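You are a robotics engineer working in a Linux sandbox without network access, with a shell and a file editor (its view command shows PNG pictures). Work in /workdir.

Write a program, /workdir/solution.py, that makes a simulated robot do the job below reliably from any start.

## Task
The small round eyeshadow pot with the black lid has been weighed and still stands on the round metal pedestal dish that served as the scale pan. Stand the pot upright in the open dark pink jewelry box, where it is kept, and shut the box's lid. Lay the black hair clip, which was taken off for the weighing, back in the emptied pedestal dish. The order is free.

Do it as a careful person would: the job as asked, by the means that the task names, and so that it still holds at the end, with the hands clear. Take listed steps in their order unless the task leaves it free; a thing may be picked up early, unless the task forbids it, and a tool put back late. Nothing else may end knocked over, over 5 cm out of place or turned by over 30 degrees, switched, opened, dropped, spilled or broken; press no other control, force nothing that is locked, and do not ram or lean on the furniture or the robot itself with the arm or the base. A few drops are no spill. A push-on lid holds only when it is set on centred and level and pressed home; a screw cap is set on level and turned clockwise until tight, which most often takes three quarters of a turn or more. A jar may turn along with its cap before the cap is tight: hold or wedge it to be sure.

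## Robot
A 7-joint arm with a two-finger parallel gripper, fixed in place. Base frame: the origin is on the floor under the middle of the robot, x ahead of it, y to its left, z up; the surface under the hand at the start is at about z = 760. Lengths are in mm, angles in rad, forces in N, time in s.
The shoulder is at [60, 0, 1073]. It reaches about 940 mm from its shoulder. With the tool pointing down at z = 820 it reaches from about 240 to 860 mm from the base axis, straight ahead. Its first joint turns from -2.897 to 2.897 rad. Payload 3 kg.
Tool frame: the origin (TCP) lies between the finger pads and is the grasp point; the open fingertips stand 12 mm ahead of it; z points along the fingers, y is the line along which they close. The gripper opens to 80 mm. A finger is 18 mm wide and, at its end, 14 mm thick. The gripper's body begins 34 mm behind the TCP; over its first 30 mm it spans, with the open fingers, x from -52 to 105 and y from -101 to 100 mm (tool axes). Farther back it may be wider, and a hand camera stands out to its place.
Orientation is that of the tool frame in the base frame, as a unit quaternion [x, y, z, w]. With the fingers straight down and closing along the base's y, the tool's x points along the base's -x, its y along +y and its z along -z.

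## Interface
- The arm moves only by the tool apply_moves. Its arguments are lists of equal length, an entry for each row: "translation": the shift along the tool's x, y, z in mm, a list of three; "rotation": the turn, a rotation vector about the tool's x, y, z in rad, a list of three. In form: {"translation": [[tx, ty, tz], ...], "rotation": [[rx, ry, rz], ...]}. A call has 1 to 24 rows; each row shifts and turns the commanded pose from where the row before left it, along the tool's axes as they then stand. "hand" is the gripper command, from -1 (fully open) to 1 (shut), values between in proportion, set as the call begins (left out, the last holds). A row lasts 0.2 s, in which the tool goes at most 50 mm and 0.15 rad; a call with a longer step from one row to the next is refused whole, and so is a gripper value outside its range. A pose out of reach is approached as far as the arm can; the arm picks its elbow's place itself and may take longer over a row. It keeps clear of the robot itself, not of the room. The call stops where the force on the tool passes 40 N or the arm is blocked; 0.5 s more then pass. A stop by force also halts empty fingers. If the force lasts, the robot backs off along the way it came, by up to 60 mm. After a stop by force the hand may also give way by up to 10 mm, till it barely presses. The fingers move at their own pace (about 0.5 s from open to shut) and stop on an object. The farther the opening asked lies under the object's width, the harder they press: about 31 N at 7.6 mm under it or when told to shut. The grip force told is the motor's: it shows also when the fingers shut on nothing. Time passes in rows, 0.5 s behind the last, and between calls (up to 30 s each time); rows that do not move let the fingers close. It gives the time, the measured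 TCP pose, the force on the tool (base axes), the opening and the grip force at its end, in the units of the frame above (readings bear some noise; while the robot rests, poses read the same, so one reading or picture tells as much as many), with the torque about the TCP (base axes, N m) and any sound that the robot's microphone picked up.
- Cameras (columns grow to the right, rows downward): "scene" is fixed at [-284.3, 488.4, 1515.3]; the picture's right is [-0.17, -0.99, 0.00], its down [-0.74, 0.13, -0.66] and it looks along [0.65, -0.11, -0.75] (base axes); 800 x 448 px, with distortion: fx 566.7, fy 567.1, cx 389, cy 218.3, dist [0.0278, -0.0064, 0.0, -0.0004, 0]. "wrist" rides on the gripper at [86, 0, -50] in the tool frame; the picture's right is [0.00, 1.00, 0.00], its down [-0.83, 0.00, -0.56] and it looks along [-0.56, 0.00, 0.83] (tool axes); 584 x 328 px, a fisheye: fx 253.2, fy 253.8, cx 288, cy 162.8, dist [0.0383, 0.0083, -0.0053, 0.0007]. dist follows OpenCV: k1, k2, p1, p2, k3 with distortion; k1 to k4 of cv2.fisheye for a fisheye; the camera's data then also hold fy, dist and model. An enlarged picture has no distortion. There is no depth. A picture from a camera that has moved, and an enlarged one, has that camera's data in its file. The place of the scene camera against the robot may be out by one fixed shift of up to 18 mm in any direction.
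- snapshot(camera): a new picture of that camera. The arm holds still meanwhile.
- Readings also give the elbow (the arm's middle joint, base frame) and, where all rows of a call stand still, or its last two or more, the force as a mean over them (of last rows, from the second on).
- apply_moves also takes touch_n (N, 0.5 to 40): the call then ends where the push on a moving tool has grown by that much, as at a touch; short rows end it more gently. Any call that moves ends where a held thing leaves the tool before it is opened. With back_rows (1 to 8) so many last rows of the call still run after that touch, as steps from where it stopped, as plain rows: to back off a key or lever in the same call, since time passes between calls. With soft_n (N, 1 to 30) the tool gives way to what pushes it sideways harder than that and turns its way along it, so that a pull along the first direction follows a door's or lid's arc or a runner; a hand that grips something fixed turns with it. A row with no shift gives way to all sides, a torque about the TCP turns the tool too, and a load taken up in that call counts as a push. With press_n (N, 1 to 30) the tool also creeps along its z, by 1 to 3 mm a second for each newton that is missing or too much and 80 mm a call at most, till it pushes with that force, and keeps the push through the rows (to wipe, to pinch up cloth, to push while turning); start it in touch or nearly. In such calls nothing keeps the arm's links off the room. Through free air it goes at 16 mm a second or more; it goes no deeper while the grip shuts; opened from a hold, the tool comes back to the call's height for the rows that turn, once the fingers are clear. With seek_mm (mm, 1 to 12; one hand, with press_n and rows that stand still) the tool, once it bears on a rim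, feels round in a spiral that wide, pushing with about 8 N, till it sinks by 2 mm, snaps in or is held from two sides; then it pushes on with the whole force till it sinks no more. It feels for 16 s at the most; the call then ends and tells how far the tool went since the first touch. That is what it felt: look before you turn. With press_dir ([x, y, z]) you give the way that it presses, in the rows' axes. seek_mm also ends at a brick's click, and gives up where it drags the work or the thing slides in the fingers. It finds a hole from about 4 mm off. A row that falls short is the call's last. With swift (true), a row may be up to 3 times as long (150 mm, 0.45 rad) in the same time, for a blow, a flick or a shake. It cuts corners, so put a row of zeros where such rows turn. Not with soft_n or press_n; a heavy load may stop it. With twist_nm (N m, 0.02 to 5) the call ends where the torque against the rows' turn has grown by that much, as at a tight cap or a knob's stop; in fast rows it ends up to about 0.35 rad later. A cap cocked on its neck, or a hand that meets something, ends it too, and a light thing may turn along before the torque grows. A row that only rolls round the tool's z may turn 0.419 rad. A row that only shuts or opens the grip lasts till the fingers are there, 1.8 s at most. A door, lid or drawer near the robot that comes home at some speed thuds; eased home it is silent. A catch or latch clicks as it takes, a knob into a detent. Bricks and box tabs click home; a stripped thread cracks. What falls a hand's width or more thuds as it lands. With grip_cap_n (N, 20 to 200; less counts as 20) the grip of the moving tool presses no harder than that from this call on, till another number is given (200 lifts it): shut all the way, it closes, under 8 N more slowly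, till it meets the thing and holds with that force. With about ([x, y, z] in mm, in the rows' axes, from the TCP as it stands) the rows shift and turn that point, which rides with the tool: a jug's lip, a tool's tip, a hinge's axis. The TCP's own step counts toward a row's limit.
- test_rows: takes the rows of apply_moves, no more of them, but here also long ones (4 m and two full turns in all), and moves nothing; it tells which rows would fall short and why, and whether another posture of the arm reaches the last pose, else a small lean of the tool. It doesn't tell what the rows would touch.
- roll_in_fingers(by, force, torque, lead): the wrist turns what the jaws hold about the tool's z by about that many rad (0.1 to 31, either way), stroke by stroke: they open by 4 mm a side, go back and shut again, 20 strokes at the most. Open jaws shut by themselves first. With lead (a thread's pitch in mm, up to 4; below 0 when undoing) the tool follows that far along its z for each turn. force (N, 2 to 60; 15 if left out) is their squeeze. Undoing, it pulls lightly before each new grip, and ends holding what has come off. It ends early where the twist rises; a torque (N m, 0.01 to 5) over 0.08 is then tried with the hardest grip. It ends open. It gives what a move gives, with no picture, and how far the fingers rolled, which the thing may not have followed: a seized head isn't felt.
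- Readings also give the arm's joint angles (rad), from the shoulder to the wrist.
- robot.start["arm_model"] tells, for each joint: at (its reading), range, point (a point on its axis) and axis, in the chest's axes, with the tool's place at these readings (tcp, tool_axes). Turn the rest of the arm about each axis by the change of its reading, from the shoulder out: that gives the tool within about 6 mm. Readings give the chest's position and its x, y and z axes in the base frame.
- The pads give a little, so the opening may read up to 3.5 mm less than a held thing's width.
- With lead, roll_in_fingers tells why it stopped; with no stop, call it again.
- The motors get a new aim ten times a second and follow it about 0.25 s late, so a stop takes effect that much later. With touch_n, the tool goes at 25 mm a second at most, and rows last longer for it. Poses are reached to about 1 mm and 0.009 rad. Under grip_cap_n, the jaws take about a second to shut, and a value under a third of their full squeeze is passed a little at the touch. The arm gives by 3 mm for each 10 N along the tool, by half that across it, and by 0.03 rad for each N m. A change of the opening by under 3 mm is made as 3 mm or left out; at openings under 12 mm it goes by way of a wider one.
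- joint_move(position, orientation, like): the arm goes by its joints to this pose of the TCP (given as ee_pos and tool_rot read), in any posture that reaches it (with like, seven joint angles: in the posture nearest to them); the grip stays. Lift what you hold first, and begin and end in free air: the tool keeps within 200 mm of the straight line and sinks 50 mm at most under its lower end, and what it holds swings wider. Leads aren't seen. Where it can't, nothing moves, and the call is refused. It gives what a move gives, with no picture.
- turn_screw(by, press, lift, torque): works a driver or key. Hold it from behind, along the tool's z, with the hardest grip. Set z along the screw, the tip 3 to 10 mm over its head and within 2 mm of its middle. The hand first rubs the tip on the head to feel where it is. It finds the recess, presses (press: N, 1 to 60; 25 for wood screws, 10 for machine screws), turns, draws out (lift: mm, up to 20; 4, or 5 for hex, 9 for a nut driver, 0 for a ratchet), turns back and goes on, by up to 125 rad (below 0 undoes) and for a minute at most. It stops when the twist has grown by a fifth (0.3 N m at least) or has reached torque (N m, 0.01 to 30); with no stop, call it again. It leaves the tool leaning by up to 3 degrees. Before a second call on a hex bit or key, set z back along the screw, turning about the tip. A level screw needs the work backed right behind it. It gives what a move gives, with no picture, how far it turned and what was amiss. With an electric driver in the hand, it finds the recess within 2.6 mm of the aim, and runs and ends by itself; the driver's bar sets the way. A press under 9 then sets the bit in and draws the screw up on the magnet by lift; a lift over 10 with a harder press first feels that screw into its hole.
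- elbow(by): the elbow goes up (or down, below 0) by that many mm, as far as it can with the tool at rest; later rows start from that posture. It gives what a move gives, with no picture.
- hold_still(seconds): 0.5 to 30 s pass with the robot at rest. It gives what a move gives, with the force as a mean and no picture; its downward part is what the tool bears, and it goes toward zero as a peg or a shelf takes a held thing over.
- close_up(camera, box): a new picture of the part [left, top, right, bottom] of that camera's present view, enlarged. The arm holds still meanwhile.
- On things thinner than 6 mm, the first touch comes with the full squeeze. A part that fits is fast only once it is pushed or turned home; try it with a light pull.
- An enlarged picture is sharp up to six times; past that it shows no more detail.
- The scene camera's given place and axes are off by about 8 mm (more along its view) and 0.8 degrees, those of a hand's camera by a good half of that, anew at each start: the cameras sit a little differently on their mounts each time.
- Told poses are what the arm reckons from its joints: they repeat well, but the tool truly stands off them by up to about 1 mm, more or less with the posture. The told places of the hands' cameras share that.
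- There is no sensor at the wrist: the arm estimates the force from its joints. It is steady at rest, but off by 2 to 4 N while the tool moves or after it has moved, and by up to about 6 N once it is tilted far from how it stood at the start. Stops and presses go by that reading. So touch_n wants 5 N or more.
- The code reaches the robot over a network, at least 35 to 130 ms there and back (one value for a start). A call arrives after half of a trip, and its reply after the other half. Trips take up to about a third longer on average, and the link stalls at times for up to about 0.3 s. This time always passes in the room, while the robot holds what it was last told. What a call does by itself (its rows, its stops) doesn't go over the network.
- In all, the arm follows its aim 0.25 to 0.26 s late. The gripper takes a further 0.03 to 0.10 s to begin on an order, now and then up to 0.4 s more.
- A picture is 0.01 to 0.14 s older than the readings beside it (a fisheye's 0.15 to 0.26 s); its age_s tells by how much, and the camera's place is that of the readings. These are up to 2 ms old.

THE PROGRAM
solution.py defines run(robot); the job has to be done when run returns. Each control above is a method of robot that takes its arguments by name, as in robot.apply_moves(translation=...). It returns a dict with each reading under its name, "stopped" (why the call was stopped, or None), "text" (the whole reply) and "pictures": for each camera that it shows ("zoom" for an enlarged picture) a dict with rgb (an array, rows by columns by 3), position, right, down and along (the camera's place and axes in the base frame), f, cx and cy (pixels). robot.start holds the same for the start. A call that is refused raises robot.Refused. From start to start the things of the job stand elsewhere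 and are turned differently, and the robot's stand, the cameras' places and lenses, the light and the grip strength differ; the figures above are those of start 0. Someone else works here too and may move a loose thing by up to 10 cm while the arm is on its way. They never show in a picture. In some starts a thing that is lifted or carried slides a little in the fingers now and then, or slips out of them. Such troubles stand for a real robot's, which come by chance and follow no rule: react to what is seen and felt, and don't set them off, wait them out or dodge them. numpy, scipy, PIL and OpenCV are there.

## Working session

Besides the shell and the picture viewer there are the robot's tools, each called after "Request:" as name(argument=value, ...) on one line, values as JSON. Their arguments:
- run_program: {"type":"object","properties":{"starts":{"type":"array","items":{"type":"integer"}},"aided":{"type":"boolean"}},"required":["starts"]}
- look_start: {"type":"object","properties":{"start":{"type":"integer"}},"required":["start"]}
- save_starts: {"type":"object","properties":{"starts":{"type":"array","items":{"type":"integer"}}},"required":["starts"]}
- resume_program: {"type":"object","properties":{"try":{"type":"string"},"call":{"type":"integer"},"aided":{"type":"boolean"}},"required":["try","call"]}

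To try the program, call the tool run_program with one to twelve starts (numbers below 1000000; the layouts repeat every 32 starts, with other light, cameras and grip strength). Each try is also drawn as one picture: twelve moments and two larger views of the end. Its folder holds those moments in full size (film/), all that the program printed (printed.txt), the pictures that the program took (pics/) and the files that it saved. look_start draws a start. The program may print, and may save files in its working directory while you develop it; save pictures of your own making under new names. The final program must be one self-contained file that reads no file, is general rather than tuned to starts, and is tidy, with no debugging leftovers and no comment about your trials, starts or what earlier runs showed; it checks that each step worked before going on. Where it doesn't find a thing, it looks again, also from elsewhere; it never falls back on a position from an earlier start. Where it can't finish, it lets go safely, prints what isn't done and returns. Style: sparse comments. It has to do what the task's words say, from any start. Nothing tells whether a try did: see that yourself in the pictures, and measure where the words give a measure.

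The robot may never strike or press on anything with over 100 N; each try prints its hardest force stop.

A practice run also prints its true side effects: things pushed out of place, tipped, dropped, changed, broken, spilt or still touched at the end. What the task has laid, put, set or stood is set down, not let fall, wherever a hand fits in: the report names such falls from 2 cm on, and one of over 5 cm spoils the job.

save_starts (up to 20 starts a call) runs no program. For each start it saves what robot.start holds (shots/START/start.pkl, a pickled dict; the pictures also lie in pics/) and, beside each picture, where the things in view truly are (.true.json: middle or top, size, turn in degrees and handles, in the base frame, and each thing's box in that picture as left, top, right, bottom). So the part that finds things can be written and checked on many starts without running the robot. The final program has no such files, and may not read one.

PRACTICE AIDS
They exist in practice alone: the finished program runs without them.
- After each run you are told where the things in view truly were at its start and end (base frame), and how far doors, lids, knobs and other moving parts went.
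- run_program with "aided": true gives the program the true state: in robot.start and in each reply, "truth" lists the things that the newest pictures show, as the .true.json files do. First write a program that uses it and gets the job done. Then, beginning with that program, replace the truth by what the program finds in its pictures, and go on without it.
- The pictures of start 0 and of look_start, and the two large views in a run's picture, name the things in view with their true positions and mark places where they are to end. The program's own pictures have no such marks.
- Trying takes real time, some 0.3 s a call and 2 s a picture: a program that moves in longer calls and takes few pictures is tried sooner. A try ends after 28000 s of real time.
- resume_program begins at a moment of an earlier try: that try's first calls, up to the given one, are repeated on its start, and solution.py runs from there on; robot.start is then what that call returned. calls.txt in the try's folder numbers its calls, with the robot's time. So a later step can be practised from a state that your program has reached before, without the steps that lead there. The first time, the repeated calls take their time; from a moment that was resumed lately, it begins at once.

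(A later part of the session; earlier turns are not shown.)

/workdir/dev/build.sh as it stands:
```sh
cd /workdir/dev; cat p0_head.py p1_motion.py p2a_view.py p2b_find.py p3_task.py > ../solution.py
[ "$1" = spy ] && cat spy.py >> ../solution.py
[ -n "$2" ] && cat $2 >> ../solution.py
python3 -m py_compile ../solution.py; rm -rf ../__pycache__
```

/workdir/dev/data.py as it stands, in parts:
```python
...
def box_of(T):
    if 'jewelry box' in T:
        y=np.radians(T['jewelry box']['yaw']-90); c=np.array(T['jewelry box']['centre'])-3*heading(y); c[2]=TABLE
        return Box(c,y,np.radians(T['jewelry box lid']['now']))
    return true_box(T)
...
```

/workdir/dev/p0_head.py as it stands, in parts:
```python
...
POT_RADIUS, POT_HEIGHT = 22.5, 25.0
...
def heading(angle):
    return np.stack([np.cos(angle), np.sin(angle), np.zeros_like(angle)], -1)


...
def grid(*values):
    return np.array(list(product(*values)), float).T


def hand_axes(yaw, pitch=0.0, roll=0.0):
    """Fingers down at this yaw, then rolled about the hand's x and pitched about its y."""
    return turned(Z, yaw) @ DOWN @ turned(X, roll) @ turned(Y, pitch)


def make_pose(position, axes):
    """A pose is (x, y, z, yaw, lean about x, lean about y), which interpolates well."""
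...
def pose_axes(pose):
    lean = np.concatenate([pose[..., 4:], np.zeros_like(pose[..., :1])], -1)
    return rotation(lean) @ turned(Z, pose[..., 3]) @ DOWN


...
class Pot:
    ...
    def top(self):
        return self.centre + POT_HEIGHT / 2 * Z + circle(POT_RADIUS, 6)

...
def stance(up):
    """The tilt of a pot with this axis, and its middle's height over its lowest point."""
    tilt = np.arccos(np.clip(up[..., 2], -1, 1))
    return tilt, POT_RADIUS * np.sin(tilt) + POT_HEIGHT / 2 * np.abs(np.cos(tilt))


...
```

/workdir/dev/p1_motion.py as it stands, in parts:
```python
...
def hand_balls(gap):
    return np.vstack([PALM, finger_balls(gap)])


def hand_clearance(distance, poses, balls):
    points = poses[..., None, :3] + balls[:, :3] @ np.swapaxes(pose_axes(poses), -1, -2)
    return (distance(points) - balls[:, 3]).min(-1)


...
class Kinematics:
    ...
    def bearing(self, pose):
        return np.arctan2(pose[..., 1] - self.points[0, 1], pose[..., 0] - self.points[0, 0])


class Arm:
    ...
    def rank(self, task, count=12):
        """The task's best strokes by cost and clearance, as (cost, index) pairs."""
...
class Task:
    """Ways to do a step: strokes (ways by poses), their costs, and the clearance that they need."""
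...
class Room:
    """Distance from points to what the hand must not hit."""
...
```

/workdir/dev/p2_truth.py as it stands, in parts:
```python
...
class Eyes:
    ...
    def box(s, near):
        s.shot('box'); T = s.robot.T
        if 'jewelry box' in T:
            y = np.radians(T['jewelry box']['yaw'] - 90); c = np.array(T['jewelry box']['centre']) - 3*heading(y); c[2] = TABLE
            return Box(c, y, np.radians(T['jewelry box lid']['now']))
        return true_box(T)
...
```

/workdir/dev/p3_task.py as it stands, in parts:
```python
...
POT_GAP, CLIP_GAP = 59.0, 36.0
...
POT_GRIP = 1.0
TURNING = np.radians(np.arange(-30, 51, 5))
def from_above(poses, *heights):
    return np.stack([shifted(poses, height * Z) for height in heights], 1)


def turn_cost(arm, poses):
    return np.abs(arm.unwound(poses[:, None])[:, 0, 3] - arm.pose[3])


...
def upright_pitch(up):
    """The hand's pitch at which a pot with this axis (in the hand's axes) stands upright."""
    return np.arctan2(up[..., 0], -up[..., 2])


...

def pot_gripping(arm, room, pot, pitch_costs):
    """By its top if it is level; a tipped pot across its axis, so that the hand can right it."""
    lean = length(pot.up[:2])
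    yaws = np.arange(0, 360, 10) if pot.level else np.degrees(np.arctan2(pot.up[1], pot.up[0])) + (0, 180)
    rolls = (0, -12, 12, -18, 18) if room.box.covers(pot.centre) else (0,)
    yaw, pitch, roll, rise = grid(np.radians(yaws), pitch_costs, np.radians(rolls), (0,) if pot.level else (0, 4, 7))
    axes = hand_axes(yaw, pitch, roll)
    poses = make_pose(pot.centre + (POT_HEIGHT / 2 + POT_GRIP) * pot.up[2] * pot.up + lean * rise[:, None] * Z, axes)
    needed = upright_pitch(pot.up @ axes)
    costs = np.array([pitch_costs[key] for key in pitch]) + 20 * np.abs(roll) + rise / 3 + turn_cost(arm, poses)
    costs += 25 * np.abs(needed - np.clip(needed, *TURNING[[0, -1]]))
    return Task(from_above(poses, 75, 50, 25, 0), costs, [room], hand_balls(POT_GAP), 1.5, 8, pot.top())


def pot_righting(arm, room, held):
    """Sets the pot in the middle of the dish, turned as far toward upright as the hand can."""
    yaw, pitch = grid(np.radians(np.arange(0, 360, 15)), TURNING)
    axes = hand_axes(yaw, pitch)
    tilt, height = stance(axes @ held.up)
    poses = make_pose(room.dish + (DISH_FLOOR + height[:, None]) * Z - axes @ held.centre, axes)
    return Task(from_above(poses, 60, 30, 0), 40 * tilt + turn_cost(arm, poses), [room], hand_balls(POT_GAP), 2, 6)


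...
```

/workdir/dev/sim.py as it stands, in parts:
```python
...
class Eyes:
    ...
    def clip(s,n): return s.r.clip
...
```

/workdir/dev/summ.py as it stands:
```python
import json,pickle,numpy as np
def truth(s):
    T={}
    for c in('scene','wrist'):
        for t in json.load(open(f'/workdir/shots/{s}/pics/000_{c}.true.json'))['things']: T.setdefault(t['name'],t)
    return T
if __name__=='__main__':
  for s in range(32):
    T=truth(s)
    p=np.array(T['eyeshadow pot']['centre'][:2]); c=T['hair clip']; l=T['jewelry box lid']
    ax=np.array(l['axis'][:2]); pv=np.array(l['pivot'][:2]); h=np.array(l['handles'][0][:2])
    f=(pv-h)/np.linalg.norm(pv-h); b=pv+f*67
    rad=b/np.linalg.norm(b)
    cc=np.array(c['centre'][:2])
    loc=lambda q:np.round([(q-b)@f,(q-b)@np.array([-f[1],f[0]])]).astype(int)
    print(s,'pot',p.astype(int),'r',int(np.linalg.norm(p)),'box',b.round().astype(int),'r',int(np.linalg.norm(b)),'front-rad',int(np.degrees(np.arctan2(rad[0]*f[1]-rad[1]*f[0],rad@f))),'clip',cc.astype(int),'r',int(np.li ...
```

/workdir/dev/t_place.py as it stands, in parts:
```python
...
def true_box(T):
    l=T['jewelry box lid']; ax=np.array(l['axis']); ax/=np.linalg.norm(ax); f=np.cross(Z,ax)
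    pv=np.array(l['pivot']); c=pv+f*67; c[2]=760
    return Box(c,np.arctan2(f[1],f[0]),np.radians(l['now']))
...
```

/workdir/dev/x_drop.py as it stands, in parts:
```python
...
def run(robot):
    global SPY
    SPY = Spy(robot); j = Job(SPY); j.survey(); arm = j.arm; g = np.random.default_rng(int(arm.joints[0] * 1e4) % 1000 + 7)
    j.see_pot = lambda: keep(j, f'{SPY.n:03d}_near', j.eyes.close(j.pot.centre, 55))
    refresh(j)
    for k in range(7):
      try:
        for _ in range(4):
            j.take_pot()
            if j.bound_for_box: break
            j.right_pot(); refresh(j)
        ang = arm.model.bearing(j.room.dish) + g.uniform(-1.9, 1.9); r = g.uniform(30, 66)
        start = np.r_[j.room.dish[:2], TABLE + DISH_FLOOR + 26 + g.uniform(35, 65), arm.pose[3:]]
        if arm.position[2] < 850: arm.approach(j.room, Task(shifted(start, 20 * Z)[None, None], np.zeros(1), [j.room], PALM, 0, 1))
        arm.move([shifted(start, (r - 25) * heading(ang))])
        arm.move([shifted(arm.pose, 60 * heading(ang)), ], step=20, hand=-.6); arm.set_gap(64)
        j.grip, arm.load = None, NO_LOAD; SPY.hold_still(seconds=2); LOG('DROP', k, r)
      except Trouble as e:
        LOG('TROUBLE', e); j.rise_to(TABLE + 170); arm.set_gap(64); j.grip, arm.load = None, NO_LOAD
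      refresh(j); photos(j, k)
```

Request:
run_program(starts=[134,107,109,108,110], aided=true)

```text
start 134: the program ran to its end; ended at 310 s after 155 calls; force stops 0; side effects: none; picture: runs/021_start134/film.png
truly, at the start (base frame, mm): eyeshadow pot middle [415.0, 472.0, 844.0], turned -45.0 degrees; case top [51.0, 639.0, 765.0], turned 179.0 degrees; jewelry box lid middle [50.0, 552.0, 910.0], turned to 100.0 degrees (shut 0.0, open 100.0); hair clip middle [315.0, 529.0, 764.0], turned 22.0 degrees; clip stand top [415.0, 472.0, 834.0], turned -45.0 degrees; eyeshadow pot lid middle [415.0, 472.0, 854.0], turned -45.0 degrees; pedestal dish middle [415.0, 472.0, 807.0], turned -45.0 degrees; black hair clip arm middle [315.0, 529.0, 766.0], turned to -0.0 degrees (shut 0.0, open 24.0)
truly, at the end (base frame, mm): eyeshadow pot middle [439.0, 468.0, 844.0], turned -13.0 degrees; case top [51.0, 639.0, 765.0], turned 179.0 degrees; jewelry box lid middle [50.0, 552.0, 910.0], turned to 100.0 degrees (shut 0.0, open 100.0); hair clip middle [315.0, 529.0, 764.0], turned 22.0 degrees; clip stand top [415.0, 472.0, 834.0], turned -45.0 degrees; eyeshadow pot lid middle [439.0, 468.0, 854.0], turned -13.0 degrees; pedestal dish middle [415.0, 472.0, 807.0], turned -45.0 degrees; black hair clip arm middle [315.0, 529.0, 766.0], turned to -0.0 degrees (shut 0.0, open 24.0); bangle middle [478.0, 719.0, 765.0], turned -45.0 degrees; mirror light knob middle [695.0, 524.0, 790.0], turned to 0.0 degrees (shut 0.0, open 120.0); makeup mirror middle [738.0, 575.0, 929.0], turned -45.0 degrees; paper tissue middle [731.0, 425.0, 762.0], its own corners [[644.0, 429.0, 762.0], [687.0, 347.0, 760.0], [820.0, 417.0, 760.0],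 [772.0, 504.0, 760.0]], 100% lying open
truly, parts that move: jewelry box lid turns from 0 (shut) to 100 (open) degrees: 100 at the start, 100 to 100 on the way, 100 at the end; black hair clip arm turns from 0 (shut) to 24 (open) degrees: -0 at the start, -0 to -0 on the way, -0 at the end; mirror light knob turns from 0 (shut) to 120 (open) degrees: 0 at the start, 0 to 0 on the way, 0 at the end

start 107: the program ran to its end; ended at 215 s after 120 calls; force stops 0; side effects: cream pot tipped; eyeshadow pot was let fall 4 cm into its place; picture: runs/021_start107/film.png
truly, at the start (base frame, mm): eyeshadow pot middle [540.0, -60.0, 844.0], turned -90.0 degrees; case top [470.0, 418.0, 765.0], turned 68.0 degrees; jewelry box lid middle [390.0, 450.0, 910.0], turned to 100.0 degrees (shut 0.0, open 100.0); hair clip middle [434.0, 180.0, 764.0], turned -54.0 degrees; clip stand top [540.0, -60.0, 834.0], turned -90.0 degrees; black hair clip arm middle [434.0, 180.0, 766.0], turned to -0.0 degrees (shut 0.0, open 24.0); jewelry box middle [473.0, 417.0, 802.0], turned 68.0 degrees; eyeshadow pot lid middle [540.0, -60.0, 854.0], turned -90.0 degrees
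truly, at the end (base frame, mm): eyeshadow pot middle [558.0, -86.0, 856.0], turned -123.0 degrees; case top [470.0, 418.0, 765.0], turned 68.0 degrees; jewelry box lid middle [390.0, 450.0, 910.0], turned to 100.0 degrees (shut 0.0, open 100.0); hair clip middle [434.0, 180.0, 764.0], turned -54.0 degrees; clip stand top [540.0, -60.0, 834.0], turned -90.0 degrees; eyeshadow pot lid middle [551.0, -81.0, 856.0], turned -123.0 degrees; pedestal dish middle [540.0, -60.0, 807.0], turned -90.0 degrees; mirror head middle [878.0, -116.0, 1088.0], turned to -0.0 degrees (shut 0.0, open 180.0); mirror light knob middle [812.0, -121.0, 790.0], turned to 0.0 degrees (shut 0.0, open 120.0); bangle middle [760.0, 70.0, 765.0], turned -90.0 degrees; black hair clip arm middle [434.0, 180.0, 766.0], turned to -0.0 degrees (shut 0.0, open 24.0); paper tissue middle [767.0, -217.0, 762.0], its own corners [[709.0, -152.0, 762.0], [681.0, -241.0, 760.0], [824.0, -286.0, 760.0], [852.0, -190.0, 760.0]], 100% lying open; swatch card middle [665.0, -310.0, 760.0], turned -84.0 degrees; makeup mirror middle [878.0, -116.0, 929.0], turned -90.0 degrees
truly, parts that move: jewelry box lid turns from 0 (shut) to 100 (open) degrees: 100 at the start, 100 to 100 on the way, 100 at the end; black hair clip arm turns from 0 (shut) to 24 (open) degrees: -0 at the start, -0 to -0 on the way, -0 at the end; mirror head turns from 0 (shut) to 180 (open) degrees: -0 at the start, -0 to -0 on the way, -0 at the end; mirror light knob turns from 0 (shut) to 120 (open) degrees: 0 at the start, 0 to 0 on the way, 0 at the end; palette lid turns from 0 (shut) to 135 (open) degrees: -0 at the start, -0 to -0 on the way, -0 at the end

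start 109: the program ran to its end; ended at 294 s after 157 calls; force stops 0; side effects: cream pot was dropped, not set down; eyeshadow pot was let fall 5 cm into its place; picture: runs/021_start109/film.png
truly, at the start (base frame, mm): eyeshadow pot middle [421.0, 414.0, 844.0], turned -45.0 degrees; jewelry box lid middle [43.0, 632.0, 910.0], turned to 100.0 degrees (shut 0.0, open 100.0); hair clip middle [282.0, 391.0, 764.0], turned 40.0 degrees; clip stand top [421.0, 414.0, 834.0], turned -45.0 degrees; eyeshadow pot lid middle [421.0, 414.0, 854.0], turned -45.0 degrees; pedestal dish middle [421.0, 414.0, 807.0], turned -45.0 degrees; mirror head middle [738.0, 574.0, 1088.0], turned to -0.0 degrees (shut 0.0, open 180.0); black hair clip arm middle [282.0, 391.0, 766.0], turned to -0.0 degrees (shut 0.0, open 24.0); swatch card middle [725.0, 287.0, 760.0], turned -39.0 degrees
truly, at the end (base frame, mm): eyeshadow pot middle [418.0, 426.0, 844.0], turned -51.0 degrees; jewelry box lid middle [43.0, 632.0, 910.0], turned to 100.0 degrees (shut 0.0, open 100.0); hair clip middle [282.0, 391.0, 764.0], turned 40.0 degrees; clip stand top [421.0, 414.0, 834.0], turned -45.0 degrees; eyeshadow pot lid middle [418.0, 426.0, 854.0], turned -51.0 degrees; pedestal dish middle [421.0, 414.0, 807.0], turned -45.0 degrees; black hair clip arm middle [282.0, 391.0, 766.0], turned to -0.0 degrees (shut 0.0, open 24.0); mirror head middle [738.0, 574.0, 1088.0], turned to -0.0 degrees (shut 0.0, open 180.0); bangle middle [484.0, 661.0, 765.0], turned -45.0 degrees; mirror light knob middle [695.0, 524.0, 790.0], turned to 0.0 degrees (shut 0.0, open 120.0); paper tissue middle [731.0, 425.0, 762.0], its own corners [[644.0, 429.0, 762.0], [688.0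, 346.0, 760.0], [820.0, 416.0, 760.0], [772.0, 503.0, 760.0]], 100% lying open; makeup mirror middle [738.0, 574.0, 929.0], turned -45.0 degrees; swatch card middle [725.0, 287.0, 760.0], turned -39.0 degrees; jewelry box middle [132.0, 639.0, 802.0], turned 95.0 degrees
truly, parts that move: jewelry box lid turns from 0 (shut) to 100 (open) degrees: 100 at the start, 100 to 100 on the way, 100 at the end; mirror head turns from 0 (shut) to 180 (open) degrees: -0 at the start, -0 to -0 on the way, -0 at the end; black hair clip arm turns from 0 (shut) to 24 (open) degrees: -0 at the start, -0 to -0 on the way, -0 at the end; mirror light knob turns from 0 (shut) to 120 (open) degrees: 0 at the start, 0 to 0 on the way, 0 at the end; gold hair clip arm turns from 0 (shut) to 24 (open) degrees: -0 at the start, -0 to -0 on the way, -0 at the end

start 108: the program ran to its end; ended at 260 s after 154 calls; force stops 0; side effects: eyeshadow pot was let fall 4 cm into its place; picture: runs/021_start108/film.png
truly, at the start (base frame, mm): eyeshadow pot middle [380.0, 384.0, 844.0], turned -45.0 degrees; case top [251.0, 601.0, 765.0], turned -26.0 degrees; jewelry box lid middle [289.0, 679.0, 910.0], turned to 100.0 degrees (shut 0.0, open 100.0); hair clip middle [149.0, 511.0, 764.0], turned 68.0 degrees; clip stand top [380.0, 384.0, 834.0], turned -45.0 degrees
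truly, at the end (base frame, mm): eyeshadow pot middle [377.0, 396.0, 844.0], turned 6.0 degrees; case top [251.0, 601.0, 765.0], turned -26.0 degrees; jewelry box lid middle [289.0, 679.0, 910.0], turned to 100.0 degrees (shut 0.0, open 100.0); hair clip middle [149.0, 511.0, 764.0], turned 68.0 degrees; clip stand top [380.0, 384.0, 834.0], turned -45.0 degrees; eyeshadow pot lid middle [377.0, 396.0, 854.0], turned 6.0 degrees; pedestal dish middle [380.0, 384.0, 807.0], turned -45.0 degrees; jewelry box middle [250.0, 598.0, 802.0], turned -26.0 degrees; mirror head middle [703.0, 539.0, 1088.0], turned to -0.0 degrees (shut 0.0, open 180.0); bangle middle [443.0, 632.0, 765.0], turned -45.0 degrees; black hair clip arm middle [149.0, 511.0, 766.0], turned to -0.0 degrees (shut 0.0, open 24.0); mirror light knob middle [660.0, 489.0, 790.0], turned to 0.0 degrees (shut 0.0, open 120.0); paper tissue middle [696.0, 389.0, 762.0], its own corners [[608.0, 394.0, 762.0], [652.0, 311.0, 760.0], [785.0, 381.0, 760.0], [737.0, 468.0, 760.0]], 100% lying open; makeup mirror middle [703.0, 539.0, 929.0], turned -45.0 degrees; swatch card middle [689.0, 251.0, 760.0], turned -39.0 degrees
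truly, parts that move: jewelry box lid turns from 0 (shut) to 100 (open) degrees: 100 at the start, 100 to 100 on the way, 100 at the end; black hair clip arm turns from 0 (shut) to 24 (open) degrees: -0 at the start, -0 to -0 on the way, -0 at the end; mirror head turns from 0 (shut) to 180 (open) degrees: -0 at the start, -0 to -0 on the way, -0 at the end; mirror light knob turns from 0 (shut) to 120 (open) degrees: 0 at the start, 0 to 0 on the way, 0 at the end; gold hair clip arm turns from 0 (shut) to 24 (open) degrees: -0 at the start, -0 to -0 on the way, -0 at the end

start 110: the program ran to its end; ended at 259 s after 153 calls; force stops 0; side effects: cream pot was dropped, not set down; eyeshadow pot was let fall 5 cm into its place; picture: runs/021_start110/film.png
truly, at the start (base frame, mm): eyeshadow pot middle [385.0, 378.0, 844.0], turned -45.0 degrees; case top [180.0, 680.0, 765.0], turned -40.0 degrees; jewelry box lid middle [235.0, 747.0, 910.0], turned to 100.0 degrees (shut 0.0, open 100.0); hair clip middle [228.0, 513.0, 764.0], turned -88.0 degrees; clip stand top [385.0, 378.0, 834.0], turned -45.0 degrees; eyeshadow pot lid middle [385.0, 378.0, 854.0], turned -45.0 degrees; pedestal dish middle [385.0, 378.0, 807.0], turned -45.0 degrees; mirror head middle [703.0, 539.0, 1088.0], turned to -0.0 degrees (shut 0.0, open 180.0)
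truly, at the end (base frame, mm): eyeshadow pot middle [391.0, 387.0, 844.0], turned -42.0 degrees; case top [180.0, 680.0, 765.0], turned -40.0 degrees; jewelry box lid middle [235.0, 747.0, 910.0], turned to 100.0 degrees (shut 0.0, open 100.0); hair clip middle [228.0, 513.0, 764.0], turned -88.0 degrees; clip stand top [385.0, 378.0, 834.0], turned -45.0 degrees; eyeshadow pot lid middle [391.0, 387.0, 854.0], turned -42.0 degrees; pedestal dish middle [385.0, 378.0, 807.0], turned -45.0 degrees; black hair clip arm middle [228.0, 513.0, 766.0], turned to -0.0 degrees (shut 0.0, open 24.0); mirror head middle [703.0, 539.0, 1088.0], turned to -0.0 degrees (shut 0.0, open 180.0); bangle middle [449.0, 626.0, 765.0], turned -45.0 degrees; mirror light knob middle [660.0, 489.0, 790.0], turned to 0.0 degrees (shut 0.0, open 120.0); paper tissue middle [696.0, 389.0, 762.0], its own corners [[609.0, 394.0, 762.0], [652.0, 311.0, 760.0], [785.0, 381.0, 760.0], [737.0, 468.0, 760.0]], 100% lying open; makeup mirror middle [703.0, 539.0, 929.0], turned -45.0 degrees; swatch card middle [689.0, 251.0, 760.0], turned -39.0 degrees; jewelry box middle [178.0, 678.0, 802.0], turned -40.0 degrees
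truly, parts that move: jewelry box lid turns from 0 (shut) to 100 (open) degrees: 100 at the start, 100 to 100 on the way, 100 at the end; mirror head turns from 0 (shut) to 180 (open) degrees: -0 at the start, -0 to -0 on the way, -0 at the end; black hair clip arm turns from 0 (shut) to 24 (open) degrees: -0 at the start, -0 to -0 on the way, -0 at the end; mirror light knob turns from 0 (shut) to 120 (open) degrees: 0 at the start, 0 to 0 on the way, 0 at the end; palette lid turns from 0 (shut) to 135 (open) degrees: -0 at the start, -0 to -0 on the way, -0 at the end; gold hair clip arm turns from 0 (shut) to 24 (open) degrees: -0 at the start, -0 to -0 on the way, -0 at the end
```

```bash
cd /workdir && for d in runs/021_start*; do echo == $d; grep -h "TRUE\|DROP\|^TROUBLE\|heard" $d/log.txt | sed -E 's/Pot\(centre=array//; s/([0-9]\.[0-9]{2})[0-9]+/\1/g; s/ +/ /g' | cut -c1-110 | grep -A1 "DROP\|TROUBLE" | grep -v "^--" | paste - - ; done; ls runs/02[01]_*/d*.pkl | wc -l
```

```text
== runs/021_start107
DROP 0 58.56	TRUE 0 ([519., -50., 846.]), up=array([0., 0., 1.])) r 24.0
DROP 1 57.50	TRUE 0 ([557., -79., 846.]), up=array([0., 0., 1.])) r 25.0
DROP 2 63.07	TRUE 86 ([556.37, -84.84, 856.13]), up=array([-0.81, 0.57, 0.06])) r 30.0
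TROUBLE there is no clear way for the hand	TRUE 86 ([556.37, -84.84, 856.13]), up=array([-0.81, 0.57, 0.06])) r 29.0
TROUBLE there is no clear way for the hand	TRUE 86 ([556.37, -84.84, 856.13]), up=array([-0.81, 0.57, 0.06])) r 29.0
TROUBLE there is no clear way for the hand	TRUE 86 ([556.37, -84.84, 856.13]), up=array([-0.81, 0.57, 0.06])) r 30.0
TROUBLE there is no clear way for the hand	TRUE 86 ([556.37, -84.84, 856.13]), up=array([-0.81, 0.57, 0.06])) r 29.0
== runs/021_start108
TROUBLE the thing slipped out of the fingers	TRUE 0 ([380., 384., 846.]), up=array([0., 0., 1.])) r 1.0
DROP 1 49.36	TRUE 0 ([367., 408., 846.]), up=array([0., 0., 1.])) r 26.0
DROP 2 61.99	TRUE 0 ([367., 383., 846.]), up=array([0., 0., 1.])) r 12.0
DROP 3 54.90	TRUE 0 ([401., 387., 846.]), up=array([0., 0., 1.])) r 22.0
DROP 4 58.00	TRUE 0 ([385., 384., 846.]), up=array([0., 0., 1.])) r 6.0
DROP 5 52.20	TRUE 0 ([379., 397., 846.]), up=array([0., 0., 1.])) r 12.0
TROUBLE the thing slipped out of the fingers	TRUE 0 ([377., 396., 846.]), up=array([0., 0., 1.])) r 11.0
== runs/021_start109
DROP 0 52.09	TRUE 0 ([439., 416., 846.]), up=array([0., 0., 1.])) r 18.0
DROP 1 61.53	TRUE 0 ([428., 414., 846.]), up=array([0., 0., 1.])) r 7.0
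DROP 2 64.05	TRUE 0 ([441., 427., 846.]), up=array([0., 0., 1.])) r 24.0
DROP 3 39.72	TRUE 0 ([430., 429., 846.]), up=array([0., 0., 1.])) r 17.0
DROP 4 36.90	TRUE 0 ([446., 421., 846.]), up=array([0., 0., 1.])) r 25.0
DROP 5 31.74	TRUE 0 ([419., 418., 846.]), up=array([0., 0., 1.])) r 4.0
DROP 6 40.53	TRUE 0 ([418., 426., 846.]), up=array([0., 0., 1.])) r 12.0
== runs/021_start110
DROP 0 54.40	TRUE 0 ([389., 399., 846.]), up=array([0., 0., 1.])) r 21.0
DROP 1 52.66	TRUE 0 ([379., 398., 846.]), up=array([0., 0., 1.])) r 20.0
DROP 2 65.84	TRUE 0 ([384., 382., 846.]), up=array([0., 0., 1.])) r 3.0
DROP 3 50.66	TRUE 0 ([382., 386., 846.]), up=array([0., 0., 1.])) r 8.0
DROP 4 62.65	TRUE 0 ([381., 370., 846.]), up=array([0., 0., 1.])) r 9.0
DROP 5 30.45	TRUE 0 ([383., 389., 846.]), up=array([0., 0., 1.])) r 10.0
DROP 6 35.85	TRUE 0 ([391., 387., 846.]), up=array([0., 0., 1.])) r 10.0
== runs/021_start134
TROUBLE the thing slipped out of the fingers	TRUE 0 ([419., 474., 846.]), up=array([0., 0., 1.])) r 6.0
DROP 1 47.64	TRUE 0 ([430., 492., 846.]), up=array([0., 0., 1.])) r 27.0
DROP 2 60.70	TRUE 0 ([437., 483., 846.]), up=array([0., 0., 1.])) r 27.0
DROP 3 64.94	TRUE 0 ([424., 476., 846.]), up=array([0., 0., 1.])) r 11.0
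DROP 4 43.62	TRUE 0 ([431., 465., 846.]), up=array([0., 0., 1.])) r 18.0
DROP 5 41.58	TRUE 0 ([431., 484., 846.]), up=array([0., 0., 1.])) r 22.0
DROP 6 42.35	TRUE 0 ([439., 468., 846.]), up=array([0., 0., 1.])) r 26.0
174
```

```bash
cd /workdir/dev && cat > plan.py <<'EOF'
from data import *
exec(open('/workdir/dev/p3_task.py').read())
np.set_printoptions(suppress=True,linewidth=180,precision=1)
class R0:
    def __init__(s,n): s.start=pickle.load(open(f'/workdir/shots/{n%32}/start.pkl','rb'))
def world(n):
    T=truth(n%32); arm=Arm(R0(n)); box=box_of(T) if 'jewelry box' in T else true_box(T)
    return arm,Room(box,np.array([*T['eyeshadow pot']['centre'][:2],760.])),T
EOF
cat > t_g.py <<'EOF'
from plan import *
arm,room,T=world(107)
pot=Pot(np.array([556.37,-84.84,856.1]),np.array([-.817,.577,0]))
t=pot_gripping(arm,room,pot,dict(zip(TURNING,4*np.abs(TURNING))))
c=np.min([hand_clearance(room,t.strokes[:,i],t.balls) for i in range(4)],0)
print(c.reshape(2,len(TURNING),3).transpose(0,2,1)); print(arm.rank(t)[:3])
EOF
python3 t_g.py; grep -n "hollow" p0_head.py
```

```text
[[[-6.  -6.2 -6.4 -6.5 -6.5 -6.5 -6.4 -6.3 -6.1 -5.8 -5.4 -5.  -5.  -5.4 -5.7 -6.  -6.2]
  [-3.2 -3.4 -3.6 -3.7 -3.7 -3.7 -3.6 -3.5 -3.2 -2.8 -2.  -1.8 -2.2 -2.5 -2.9 -3.2 -3.4]
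  [-1.1 -1.3 -1.5 -1.6 -1.6 -1.6 -1.5 -1.3 -0.5  0.2  0.4  0.3 -0.  -0.4 -0.8 -1.1 -1.3]]

 [[-5.  -5.  -5.4 -5.8 -6.1 -6.3 -6.4 -6.5 -6.5 -6.5 -6.4 -6.2 -6.  -5.7 -5.4 -5.  -4.6]
  [-2.2 -1.8 -2.  -2.8 -3.2 -3.5 -3.6 -3.7 -3.7 -3.7 -3.6 -3.4 -3.2 -2.9 -2.6 -2.2 -1.8]
  [-0.   0.3  0.4  0.2 -0.5 -1.3 -1.5 -1.6 -1.6 -1.6 -1.5 -1.3 -1.1 -0.8 -0.5 -0.1  0.3]]]
[]
198:    hollow = np.minimum(p[..., 1] - DISH_FLOOR, (p[..., 1] - DISH_FLOOR + 44 - p[..., 0]) / 1.42)
199:    return np.minimum(np.maximum(bowl, hollow), block_distance(p, [-42, 0], [42, 55]))
```

```bash
cd /workdir/dev && python3 - <<'EOF'
s=open('p3_task.py').read()
old=s[s.index("def pot_gripping("):s.index("def pot_righting(")]
new='''def pot_gripping(arm, room, pot, pitch_costs):
    """By its top if it is level; on its side across its axis, so that the hand can right it."""
    if pot.level:
        yaws, alongs, rises = np.radians(np.arange(0, 360, 10)), [0], [POT_HEIGHT / 2 + POT_GRIP]
    else:
        yaws, alongs, rises = np.arctan2(pot.up[1], pot.up[0]) + np.array([0, np.pi]), (5, -2), (1, 4, 7)
    yaw, pitch, roll, along, rise = grid(yaws, pitch_costs, np.radians([0, -12, 12, -18, 18]), alongs, rises)
    axes = hand_axes(yaw, pitch, roll)
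    poses = make_pose(pot.centre + np.outer(along, pot.up) + np.outer(rise, Z), axes)
    needed = upright_pitch(pot.up @ axes)
    costs = (np.array([pitch_costs[key] for key in pitch]) + 40 * np.abs(roll) + (rise - along) / 3
             + 25 * np.abs(needed - np.clip(needed, *TURNING[[0, -1]])) + turn_cost(arm, poses))
    return Task(from_above(poses, 75, 50, 25, 0), costs, [room], hand_balls(POT_GAP), 1.5, 8, pot.top())


'''
s=s.replace(old,new)
open('p3_task.py','w').write(s)
s=open('p0_head.py').read()
s=s.replace("DISH_FLOOR + 44 - p","DISH_FLOOR + 45 - p")
open('p0_head.py','w').write(s)
s=open('x_drop.py').read()
s=s.replace("r = g.uniform(30, 66)","r = g.uniform(70, 110)")
s=s.replace("ang = arm.model.bearing(j.room.dish) + g.uniform(-1.9, 1.9)","ang = np.arctan2(*(j.room.box.foot - j.room.dish)[1::-1]) + g.uniform(-.8, .8)")
open('x_drop2.py','w').write(s)
EOF
cat > t_g.py <<'EOF'
from plan import *
import time
g=np.random.default_rng(0)
for n in (107,105,3,29,27,12):
  arm,room,T=world(n); out=[]
  for i in range(12):
    a=g.uniform(-3.14,3.14); r=g.uniform(24,32); up=-heading(a+g.uniform(-.5,.5))
    pot=Pot(room.dish+96.3*Z+r*heading(a),up)
    t=pot_gripping(arm,room,pot,dict(zip(TURNING,4*np.abs(TURNING)))); b=arm.rank(t)
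    if not b: out.append('NONE'); continue
    s=t.strokes[b[0][1],-1]; ax=pose_axes(s); held=Pot((pot.centre-s[:3])@ax*(X+Z),pot.up@ax)
    t2=pot_righting(arm,room,held); b2=arm.rank(t2)
    out.append(f'c{hand_clearance(room,s,t.balls):.0f}/t{np.degrees(stance(pose_axes(t2.strokes[b2[0][1],-1])@held.up)[0]):.0f}' if b2 else 'NOSET')
  print(n,*out)
EOF
python3 t_g.py; cd .. && bash dev/build.sh spy x_drop2.py
```

```text
107 c3/t20 c6/t15 c8/t15 c5/t15 c7/t15 c6/t30 c3/t25 c5/t40 c2/t15 c6/t15 c4/t20 c6/t15
105 c6/t15 c6/t15 c8/t15 c8/t15 c3/t15 c7/t50 c9/t15 c3/t25 c4/t15 c7/t20 c4/t40 c8/t30
3 c4/t50 c5/t50 NONE c5/t65 c4/t55 c6/t10 c5/t15 c5/t15 c3/t80 c3/t15 NONE NONE
29 c6/t15 c6/t15 c2/t15 c6/t15 c2/t15 c6/t15 c4/t15 c8/t15 c5/t15 c6/t15 c9/t15 c2/t15
27 c7/t40 c4/t15 c3/t15 c6/t15 c5/t15 c8/t15 c3/t15 c4/t20 c6/t15 c5/t15 c5/t15 c3/t15
12 c4/t15 c3/t15 c7/t15 c7/t20 c3/t15 c6/t15 c6/t15 c3/t15 c2/t20 c5/t15 c3/t15 c8/t15
```

Request:
run_program(starts=[107,106,112,125], aided=true)

```text
start 107: the program ran to its end; ended at 324 s after 174 calls; force stops 0; side effects: cream pot was dropped, not set down; picture: runs/022_start107/film.png
truly, at the start (base frame, mm): eyeshadow pot middle [540.0, -60.0, 844.0], turned -90.0 degrees; case top [470.0, 418.0, 765.0], turned 68.0 degrees; jewelry box lid middle [390.0, 450.0, 910.0], turned to 100.0 degrees (shut 0.0, open 100.0); hair clip middle [434.0, 180.0, 764.0], turned -54.0 degrees; clip stand top [540.0, -60.0, 834.0], turned -90.0 degrees; black hair clip arm middle [434.0, 180.0, 766.0], turned to -0.0 degrees (shut 0.0, open 24.0); jewelry box middle [473.0, 417.0, 802.0], turned 68.0 degrees; eyeshadow pot lid middle [540.0, -60.0, 854.0], turned -90.0 degrees
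truly, at the end (base frame, mm): eyeshadow pot middle [559.0, 61.0, 770.0], turned -75.0 degrees; case top [470.0, 418.0, 765.0], turned 68.0 degrees; jewelry box lid middle [390.0, 450.0, 910.0], turned to 100.0 degrees (shut 0.0, open 100.0); hair clip middle [434.0, 180.0, 764.0], turned -54.0 degrees; clip stand top [540.0, -60.0, 834.0], turned -90.0 degrees; eyeshadow pot lid middle [559.0, 61.0, 780.0], turned -75.0 degrees; pedestal dish middle [540.0, -60.0, 807.0], turned -90.0 degrees; black hair clip arm middle [434.0, 180.0, 766.0], turned to -0.0 degrees (shut 0.0, open 24.0); bangle middle [760.0, 70.0, 765.0], turned -90.0 degrees; mirror light knob middle [812.0, -121.0, 790.0], turned to 0.0 degrees (shut 0.0, open 120.0); brush washing bowl middle [800.0, 310.0, 786.0], turned -90.0 degrees; mirror head middle [878.0, -116.0, 1088.0], turned to -0.0 degrees (shut 0.0, open 180.0); makeup mirror middle [878.0, -116.0, 929.0], turned -90.0 degrees; paper tissue middle [767.0, -217.0, 762.0], its own corners [[709.0, -152.0, 762.0], [681.0, -241.0, 760.0], [824.0, -286.0, 760.0], [852.0, -190.0, 760.0]], 100% lying open; jewelry box middle [473.0, 417.0, 802.0], turned 68.0 degrees; swatch card middle [665.0, -310.0, 760.0], turned -84.0 degrees
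truly, parts that move: jewelry box lid turns from 0 (shut) to 100 (open) degrees: 100 at the start, 100 to 100 on the way, 100 at the end; black hair clip arm turns from 0 (shut) to 24 (open) degrees: -0 at the start, -0 to -0 on the way, -0 at the end; mirror head turns from 0 (shut) to 180 (open) degrees: -0 at the start, -0 to -0 on the way, -0 at the end; mirror light knob turns from 0 (shut) to 120 (open) degrees: 0 at the start, 0 to 0 on the way, 0 at the end; palette lid turns from 0 (shut) to 135 (open) degrees: -0 at the start, -0 to -0 on the way, -0 at the end; gold hair clip arm turns from 0 (shut) to 24 (open) degrees: -0 at the start, -0 to -0 on the way, -0 at the end

start 106: the program ran to its end; ended at 447 s after 223 calls; force stops 0; side effects: cream pot tipped; picture: runs/022_start106/film.png
truly, at the start (base frame, mm): eyeshadow pot middle [375.0, 503.0, 844.0], turned -45.0 degrees; case top [46.0, 757.0, 765.0], turned -151.0 degrees; jewelry box lid middle [88.0, 681.0, 910.0], turned to 100.0 degrees (shut 0.0, open 100.0); hair clip middle [162.0, 461.0, 764.0], turned 53.0 degrees; clip stand top [375.0, 503.0, 834.0], turned -45.0 degrees
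truly, at the end (base frame, mm): eyeshadow pot middle [381.0, 499.0, 856.0], turned -140.0 degrees; case top [46.0, 757.0, 765.0], turned -151.0 degrees; jewelry box lid middle [88.0, 681.0, 910.0], turned to 100.0 degrees (shut 0.0, open 100.0); hair clip middle [162.0, 461.0, 764.0], turned 53.0 degrees; clip stand top [394.0, 473.0, 834.0], turned -46.0 degrees; eyeshadow pot lid middle [387.0, 491.0, 856.0], turned -140.0 degrees; pedestal dish middle [394.0, 473.0, 807.0], turned -46.0 degrees; mirror head middle [703.0, 610.0, 1088.0], turned to -0.0 degrees (shut 0.0, open 180.0); black hair clip arm middle [162.0, 461.0, 766.0], turned to -0.0 degrees (shut 0.0, open 24.0); mirror light knob middle [660.0, 560.0, 790.0], turned to 0.0 degrees (shut 0.0, open 120.0); bangle middle [439.0, 750.0, 765.0], turned -45.0 degrees; paper tissue middle [696.0, 460.0, 762.0], its own corners [[608.0, 465.0, 762.0], [652.0, 382.0, 760.0], [785.0, 452.0, 760.0], [737.0, 539.0, 760.0]], 100% lying open; makeup mirror middle [703.0, 610.0, 929.0], turned -45.0 degrees; swatch card middle [689.0, 322.0, 760.0], turned -39.0 degrees
truly, parts that move: jewelry box lid turns from 0 (shut) to 100 (open) degrees: 100 at the start, 100 to 100 on the way, 100 at the end; black hair clip arm turns from 0 (shut) to 24 (open) degrees: -0 at the start, -0 to -0 on the way, -0 at the end; mirror head turns from 0 (shut) to 180 (open) degrees: -0 at the start, -0 to -0 on the way, -0 at the end; mirror light knob turns from 0 (shut) to 120 (open) degrees: 0 at the start, 0 to 0 on the way, 0 at the end; gold hair clip arm turns from 0 (shut) to 24 (open) degrees: -0 at the start, -0 to -0 on the way, -0 at the end; palette lid turns from 0 (shut) to 135 (open) degrees: -0 at the start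, -0 to -0 on the way, -0 at the end

start 112: the program ran to its end; ended at 187 s after 122 calls; force stops 0; side effects: cream pot tipped; cream pot was dropped, not set down; picture: runs/022_start112/film.png
truly, at the start (base frame, mm): eyeshadow pot middle [440.0, 324.0, 844.0], turned -45.0 degrees; case top [69.0, 563.0, 765.0], turned 10.0 degrees; jewelry box lid middle [55.0, 648.0, 910.0], turned to 100.0 degrees (shut 0.0, open 100.0); hair clip middle [296.0, 419.0, 764.0], turned -120.0 degrees; clip stand top [440.0, 324.0, 834.0], turned -45.0 degrees; eyeshadow pot lid middle [440.0, 324.0, 854.0], turned -45.0 degrees
truly, at the end (base frame, mm): eyeshadow pot middle [419.0, 415.0, 775.0], turned 60.0 degrees; case top [69.0, 563.0, 765.0], turned 10.0 degrees; jewelry box lid middle [55.0, 648.0, 910.0], turned to 100.0 degrees (shut 0.0, open 100.0); hair clip middle [296.0, 419.0, 764.0], turned -120.0 degrees; clip stand top [440.0, 324.0, 834.0], turned -45.0 degrees; pedestal dish middle [440.0, 324.0, 807.0], turned -45.0 degrees; black hair clip arm middle [296.0, 419.0, 766.0], turned to -0.0 degrees (shut 0.0, open 24.0); eyeshadow pot lid middle [419.0, 415.0, 765.0], turned 60.0 degrees; bangle middle [503.0, 571.0, 765.0], turned -45.0 degrees; jewelry box middle [70.0, 560.0, 802.0], turned 10.0 degrees; mirror head middle [738.0, 504.0, 1088.0], turned to -0.0 degrees (shut 0.0, open 180.0)
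truly, parts that move: jewelry box lid turns from 0 (shut) to 100 (open) degrees: 100 at the start, 100 to 100 on the way, 100 at the end; black hair clip arm turns from 0 (shut) to 24 (open) degrees: -0 at the start, -0 to -0 on the way, -0 at the end; mirror head turns from 0 (shut) to 180 (open) degrees: -0 at the start, -0 to -0 on the way, -0 at the end; gold hair clip arm turns from 0 (shut) to 24 (open) degrees: -0 at the start, -0 to -0 on the way, -0 at the end; mirror light knob turns from 0 (shut) to 120 (open) degrees: 0 at the start, 0 to 0 on the way, 0 at the end

start 125: the program ran to its end; ended at 315 s after 170 calls; force stops 0; side effects: cream pot was dropped, not set down; picture: runs/022_start125/film.png
truly, at the start (base frame, mm): eyeshadow pot middle [492.0, 413.0, 844.0], turned -45.0 degrees; case top [99.0, 790.0, 765.0], turned 117.0 degrees; jewelry box lid middle [22.0, 751.0, 910.0], turned to 100.0 degrees (shut 0.0, open 100.0); hair clip middle [323.0, 349.0, 764.0], turned 149.0 degrees; clip stand top [492.0, 413.0, 834.0], turned -45.0 degrees
truly, at the end (base frame, mm): eyeshadow pot middle [471.0, 469.0, 770.0], turned -42.0 degrees; case top [99.0, 790.0, 765.0], turned 117.0 degrees; jewelry box lid middle [22.0, 751.0, 910.0], turned to 100.0 degrees (shut 0.0, open 100.0); hair clip middle [323.0, 349.0, 764.0], turned 149.0 degrees; clip stand top [494.0, 411.0, 834.0], turned -43.0 degrees; eyeshadow pot lid middle [471.0, 469.0, 780.0], turned -42.0 degrees; pedestal dish middle [494.0, 411.0, 807.0], turned -43.0 degrees; black hair clip arm middle [323.0, 349.0, 766.0], turned to -0.0 degrees (shut 0.0, open 24.0); bangle middle [556.0, 661.0, 765.0], turned -45.0 degrees; brush washing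 bowl middle [414.0, 859.0, 786.0], turned -45.0 degrees; mirror light knob middle [730.0, 560.0, 790.0], turned to 0.0 degrees (shut 0.0, open 120.0); jewelry box middle [102.0, 791.0, 802.0], turned 117.0 degrees; mirror head middle [773.0, 610.0, 1088.0], turned to -0.0 degrees (shut 0.0, open 180.0)
truly, parts that move: jewelry box lid turns from 0 (shut) to 100 (open) degrees: 100 at the start, 100 to 100 on the way, 100 at the end; black hair clip arm turns from 0 (shut) to 24 (open) degrees: -0 at the start, -0 to -0 on the way, -0 at the end; mirror head turns from 0 (shut) to 180 (open) degrees: -0 at the start, -0 to -0 on the way, -0 at the end; mirror light knob turns from 0 (shut) to 120 (open) degrees: 0 at the start, 0 to 0 on the way, 0 at the end; palette lid turns from 0 (shut) to 135 (open) degrees: -0 at the start, -0 to -0 on the way, -0 at the end; gold hair clip arm turns from 0 (shut) to 24 (open) degrees: -0 at the start, -0 to -0 on the way, -0 at the end
```

```bash
cd /workdir && for d in runs/022_start*; do echo == $d; grep -h "TRUE\|DROP\|^TROUBLE" $d/log.txt | sed -E 's/Pot\(centre=array//; s/([0-9]\.[0-9]{2})[0-9]+/\1/g; s/ +/ /g; s/up=array//; s/TRUE//' | cut -c1-90 | tr '\n' '|' | sed 's/|DROP/\nDROP/g; s/|TROUBLE/\nTROUBLE/g'; echo; done; grep -h "lower\|close_on\|DROP\|TROUB\|stopped" runs/022_start106/log.txt | cut -c1-150
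```

```text
== runs/022_start106
 0 ([375., 503., 846.]), ([0., 0., 1.])) r 1.0
DROP 0 95.63| 0 ([192., 556., 772.]), ([0., 0., 1.])) r 191.0
DROP 1 80.77| 86 ([374.43, 533.05, 856.13]), ([ 0.21, -0.97, 0.06])) r 30.0| 0 ([376., 505., 846.]), ([0., 0., 1.])) r 2.0
DROP 2 70.38| 0 ([364., 512., 846.]), ([0., 0., 1.])) r 14.0
DROP 3 78.85| 180 ([400., 493., 847.]), ([-0., -0., -1.])) r 28.0| 0 ([376., 531., 846.]), ([0., 0., 1.])) r 28.0
DROP 4 80.69| 180 ([315., 622., 773.]), ([-0., -0., -1.])) r 132.0| 0 ([351., 513., 846.]), ([0., 0., 1.])) r 25.0
DROP 5 99.35| 180 ([328., 570., 773.]), ([-0., -0., -1.])) r 81.0| 0 ([392., 458., 846.]), ([0., 0., 1.])) r 16.0
DROP 6 78.81| 86 ([382.19, 497.40, 856.13]), ([ 0.59, -0.79, 0.06])) r 27.0|
== runs/022_start107
 0 ([540., -60., 846.]), ([0., 0., 1.])) r 0.0
DROP 0 94.24| 180 ([560., 29., 773.]), ([-0., -0., -1.])) r 91.0
TROUBLE there is no clear way for the hand| 180 ([561., 29., 773.]), ([-0., -0., -1.])) r 91.0
TROUBLE there is no clear way for the hand| 180 ([561., 28., 773.]), ([-0., -0., -1.])) r 90.0
TROUBLE there is no clear way for the hand| 180 ([560., 29., 773.]), ([-0., -0., -1.])) r 91.0
TROUBLE there is no clear way for the hand| 180 ([560., 28., 773.]), ([-0., -0., -1.])) r 90.0
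TROUBLE there is no clear way for the hand| 180 ([556., 27., 773.]), ([-0., -0., -1.])) r 88.0
TROUBLE there is no clear way for the hand| 0 ([559., 61., 772.]), ([0., 0., 1.])) r 122.0|
== runs/022_start112
 0 ([440., 324., 846.]), ([0., 0., 1.])) r 1.0
DROP 0 79.69| 86 ([418.69, 334.94, 856.13]), ([ 0.84, -0.52, 0.06])) r 25.0| 0 ([439., 324., 846.]), ([0., 0., 1.])) r 2.0
DROP 1 93.84| 180 ([419., 415., 773.]), ([-0., -0., -1.])) r 94.0
TROUBLE there is no clear way for the hand| 180 ([419., 415., 773.]), ([-0., -0., -1.])) r 95.0
TROUBLE there is no clear way for the hand| 180 ([419., 415., 773.]), ([-0., -0., -1.])) r 94.0
TROUBLE there is no clear way for the hand| 180 ([419., 415., 773.]), ([-0., -0., -1.])) r 93.0
TROUBLE there is no clear way for the hand| 180 ([419., 415., 773.]), ([-0., -0., -1.])) r 94.0
TROUBLE there is no clear way for the hand| 180 ([419., 415., 773.]), ([-0., -0., -1.])) r 94.0|
== runs/022_start125
 0 ([492., 413., 846.]), ([0., 0., 1.])) r 2.0
DROP 0 87.22| 180 ([342., 428., 773.]), ([-0., -0., -1.])) r 151.0| 0 ([503., 438., 846.]), ([0., 0., 1.])) r 28.0
DROP 1 94.70| 180 ([432., 496., 773.]), ([-0., -0., -1.])) r 103.0| 0 ([469., 402., 846.]), ([0., 0., 1.])) r 26.0
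DROP 2 101.72| 180 ([408., 412., 773.]), ([-0., -0., -1.])) r 85.0| 0 ([520., 407., 846.]), ([0., 0., 1.])) r 26.0
DROP 3 86.79| 0 ([471., 469., 772.]), ([0., 0., 1.])) r 63.0
TROUBLE there is no clear way for the hand| 0 ([471., 469., 772.]), ([0., 0., 1.])) r 63.0
TROUBLE there is no clear way for the hand| 0 ([471., 469., 772.]), ([0., 0., 1.])) r 63.0
TROUBLE there is no clear way for the hand| 0 ([471., 469., 772.]), ([0., 0., 1.])) r 63.0|
[16 t25] see_dish TROUBLE the dish is not where it was
[35 t70] lower short 0.3 at [374.2 502.5 859.8] [160.    2.4   6.6] gap 59.0 f [0.1, -0.3, 1.5]
[36 t71] close_on 43.7
DROP 0 95.63935216249662
[54 t105] lower short 0.5 at [191.3 555.5 786. ] [120.    6.1   3.5] gap 58.6 f [0.8, 0.4, 2.3]
[55 t106] close_on 43.9
DROP 1 80.77237782710526
[74 t143] lower short 0.3 at [375.1 527.6 863.8] [102.5  29.3   6.5] gap 58.8 f [0.5, 1.3, 2.0]
[75 t145] close_on 44.3
[79 t155] lower short -0.4 at [376.8 510.1 857.4] [ 74.9 -43.9  11.8] gap 44.3 f [1.0, -1.6, 3.6]
[88 t177] lower short -0.2 at [375.9 505.1 859.3] [160.    2.4   6.6] gap 59.2 f [0.8, 0.6, 1.4]
[89 t178] close_on 43.9
DROP 2 70.38023243669298
[108 t217] lower short -0.3 at [364.3 511.7 859.2] [140.    4.5   5.4] gap 58.8 f [1.2, -0.5, 2.1]
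[109 t218] close_on 43.7
DROP 3 78.8503853192336
[128 t253] lower short 0.5 at [399.2 492.8 861. ] [160.   10.3  28.2] gap 58.8 f [1.4, 0.7, 1.0]
[129 t254] close_on 42.0
[133 t265] lower short -0.1 at [374.4 517.4 860. ] [ 89.9 -50.5  -0. ] gap 41.6 f [1.3, 0.9, 5.5]
[142 t289] lower short 0.2 at [376.2 530.9 859.7] [270.  -7.   0.] gap 58.6 f [0.9, 0.2, 2.9]
[143 t291] close_on 44.1
DROP 4 80.69150692844349
[162 t327] lower short 0.3 at [315.  620.9 786.8] [250.  -23.5   8.6] gap 59.0 f [0.5, -0.1, 3.2]
[163 t329] close_on 42.2
call 167 stopped in row 6: the force on the tool changed by as much as was asked; the commanded pose now lies on the ro
[167 t340] lower short 1.2 at [360.5 507.2 862.8] [165.2 -12.7 -48.6] gap 42.0 f [0.9, 0.9, 3.7]
[176 t360] lower short -0.6 at [350.7 512.4 858.9] [160.    2.4   6.6] gap 59.0 f [-0.2, -0.3, 1.9]
[177 t361] close_on 44.1
DROP 5 99.35232366686037
[195 t391] lower short -0.2 at [327.6 570.9 786.3] [120.  -34.6 -20. ] gap 59.0 f [1.1, 1.2, 2.4]
[196 t392] close_on 42.0
call 200 stopped in row 6: the force on the tool changed by as much as was asked; the commanded pose now lies on the ro
[200 t402] lower short -0.3 at [379.9 493.  864.7] [120.   26.   14.9] gap 42.0 f [1.4, 0.3, 2.7]
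[209 t423] lower short -0.2 at [391.7 457.9 859.3] [80.   6.9 -1.2] gap 58.8 f [1.3, -0.3, 1.6]
[210 t424] close_on 44.1
DROP 6 78.8141336162252
```

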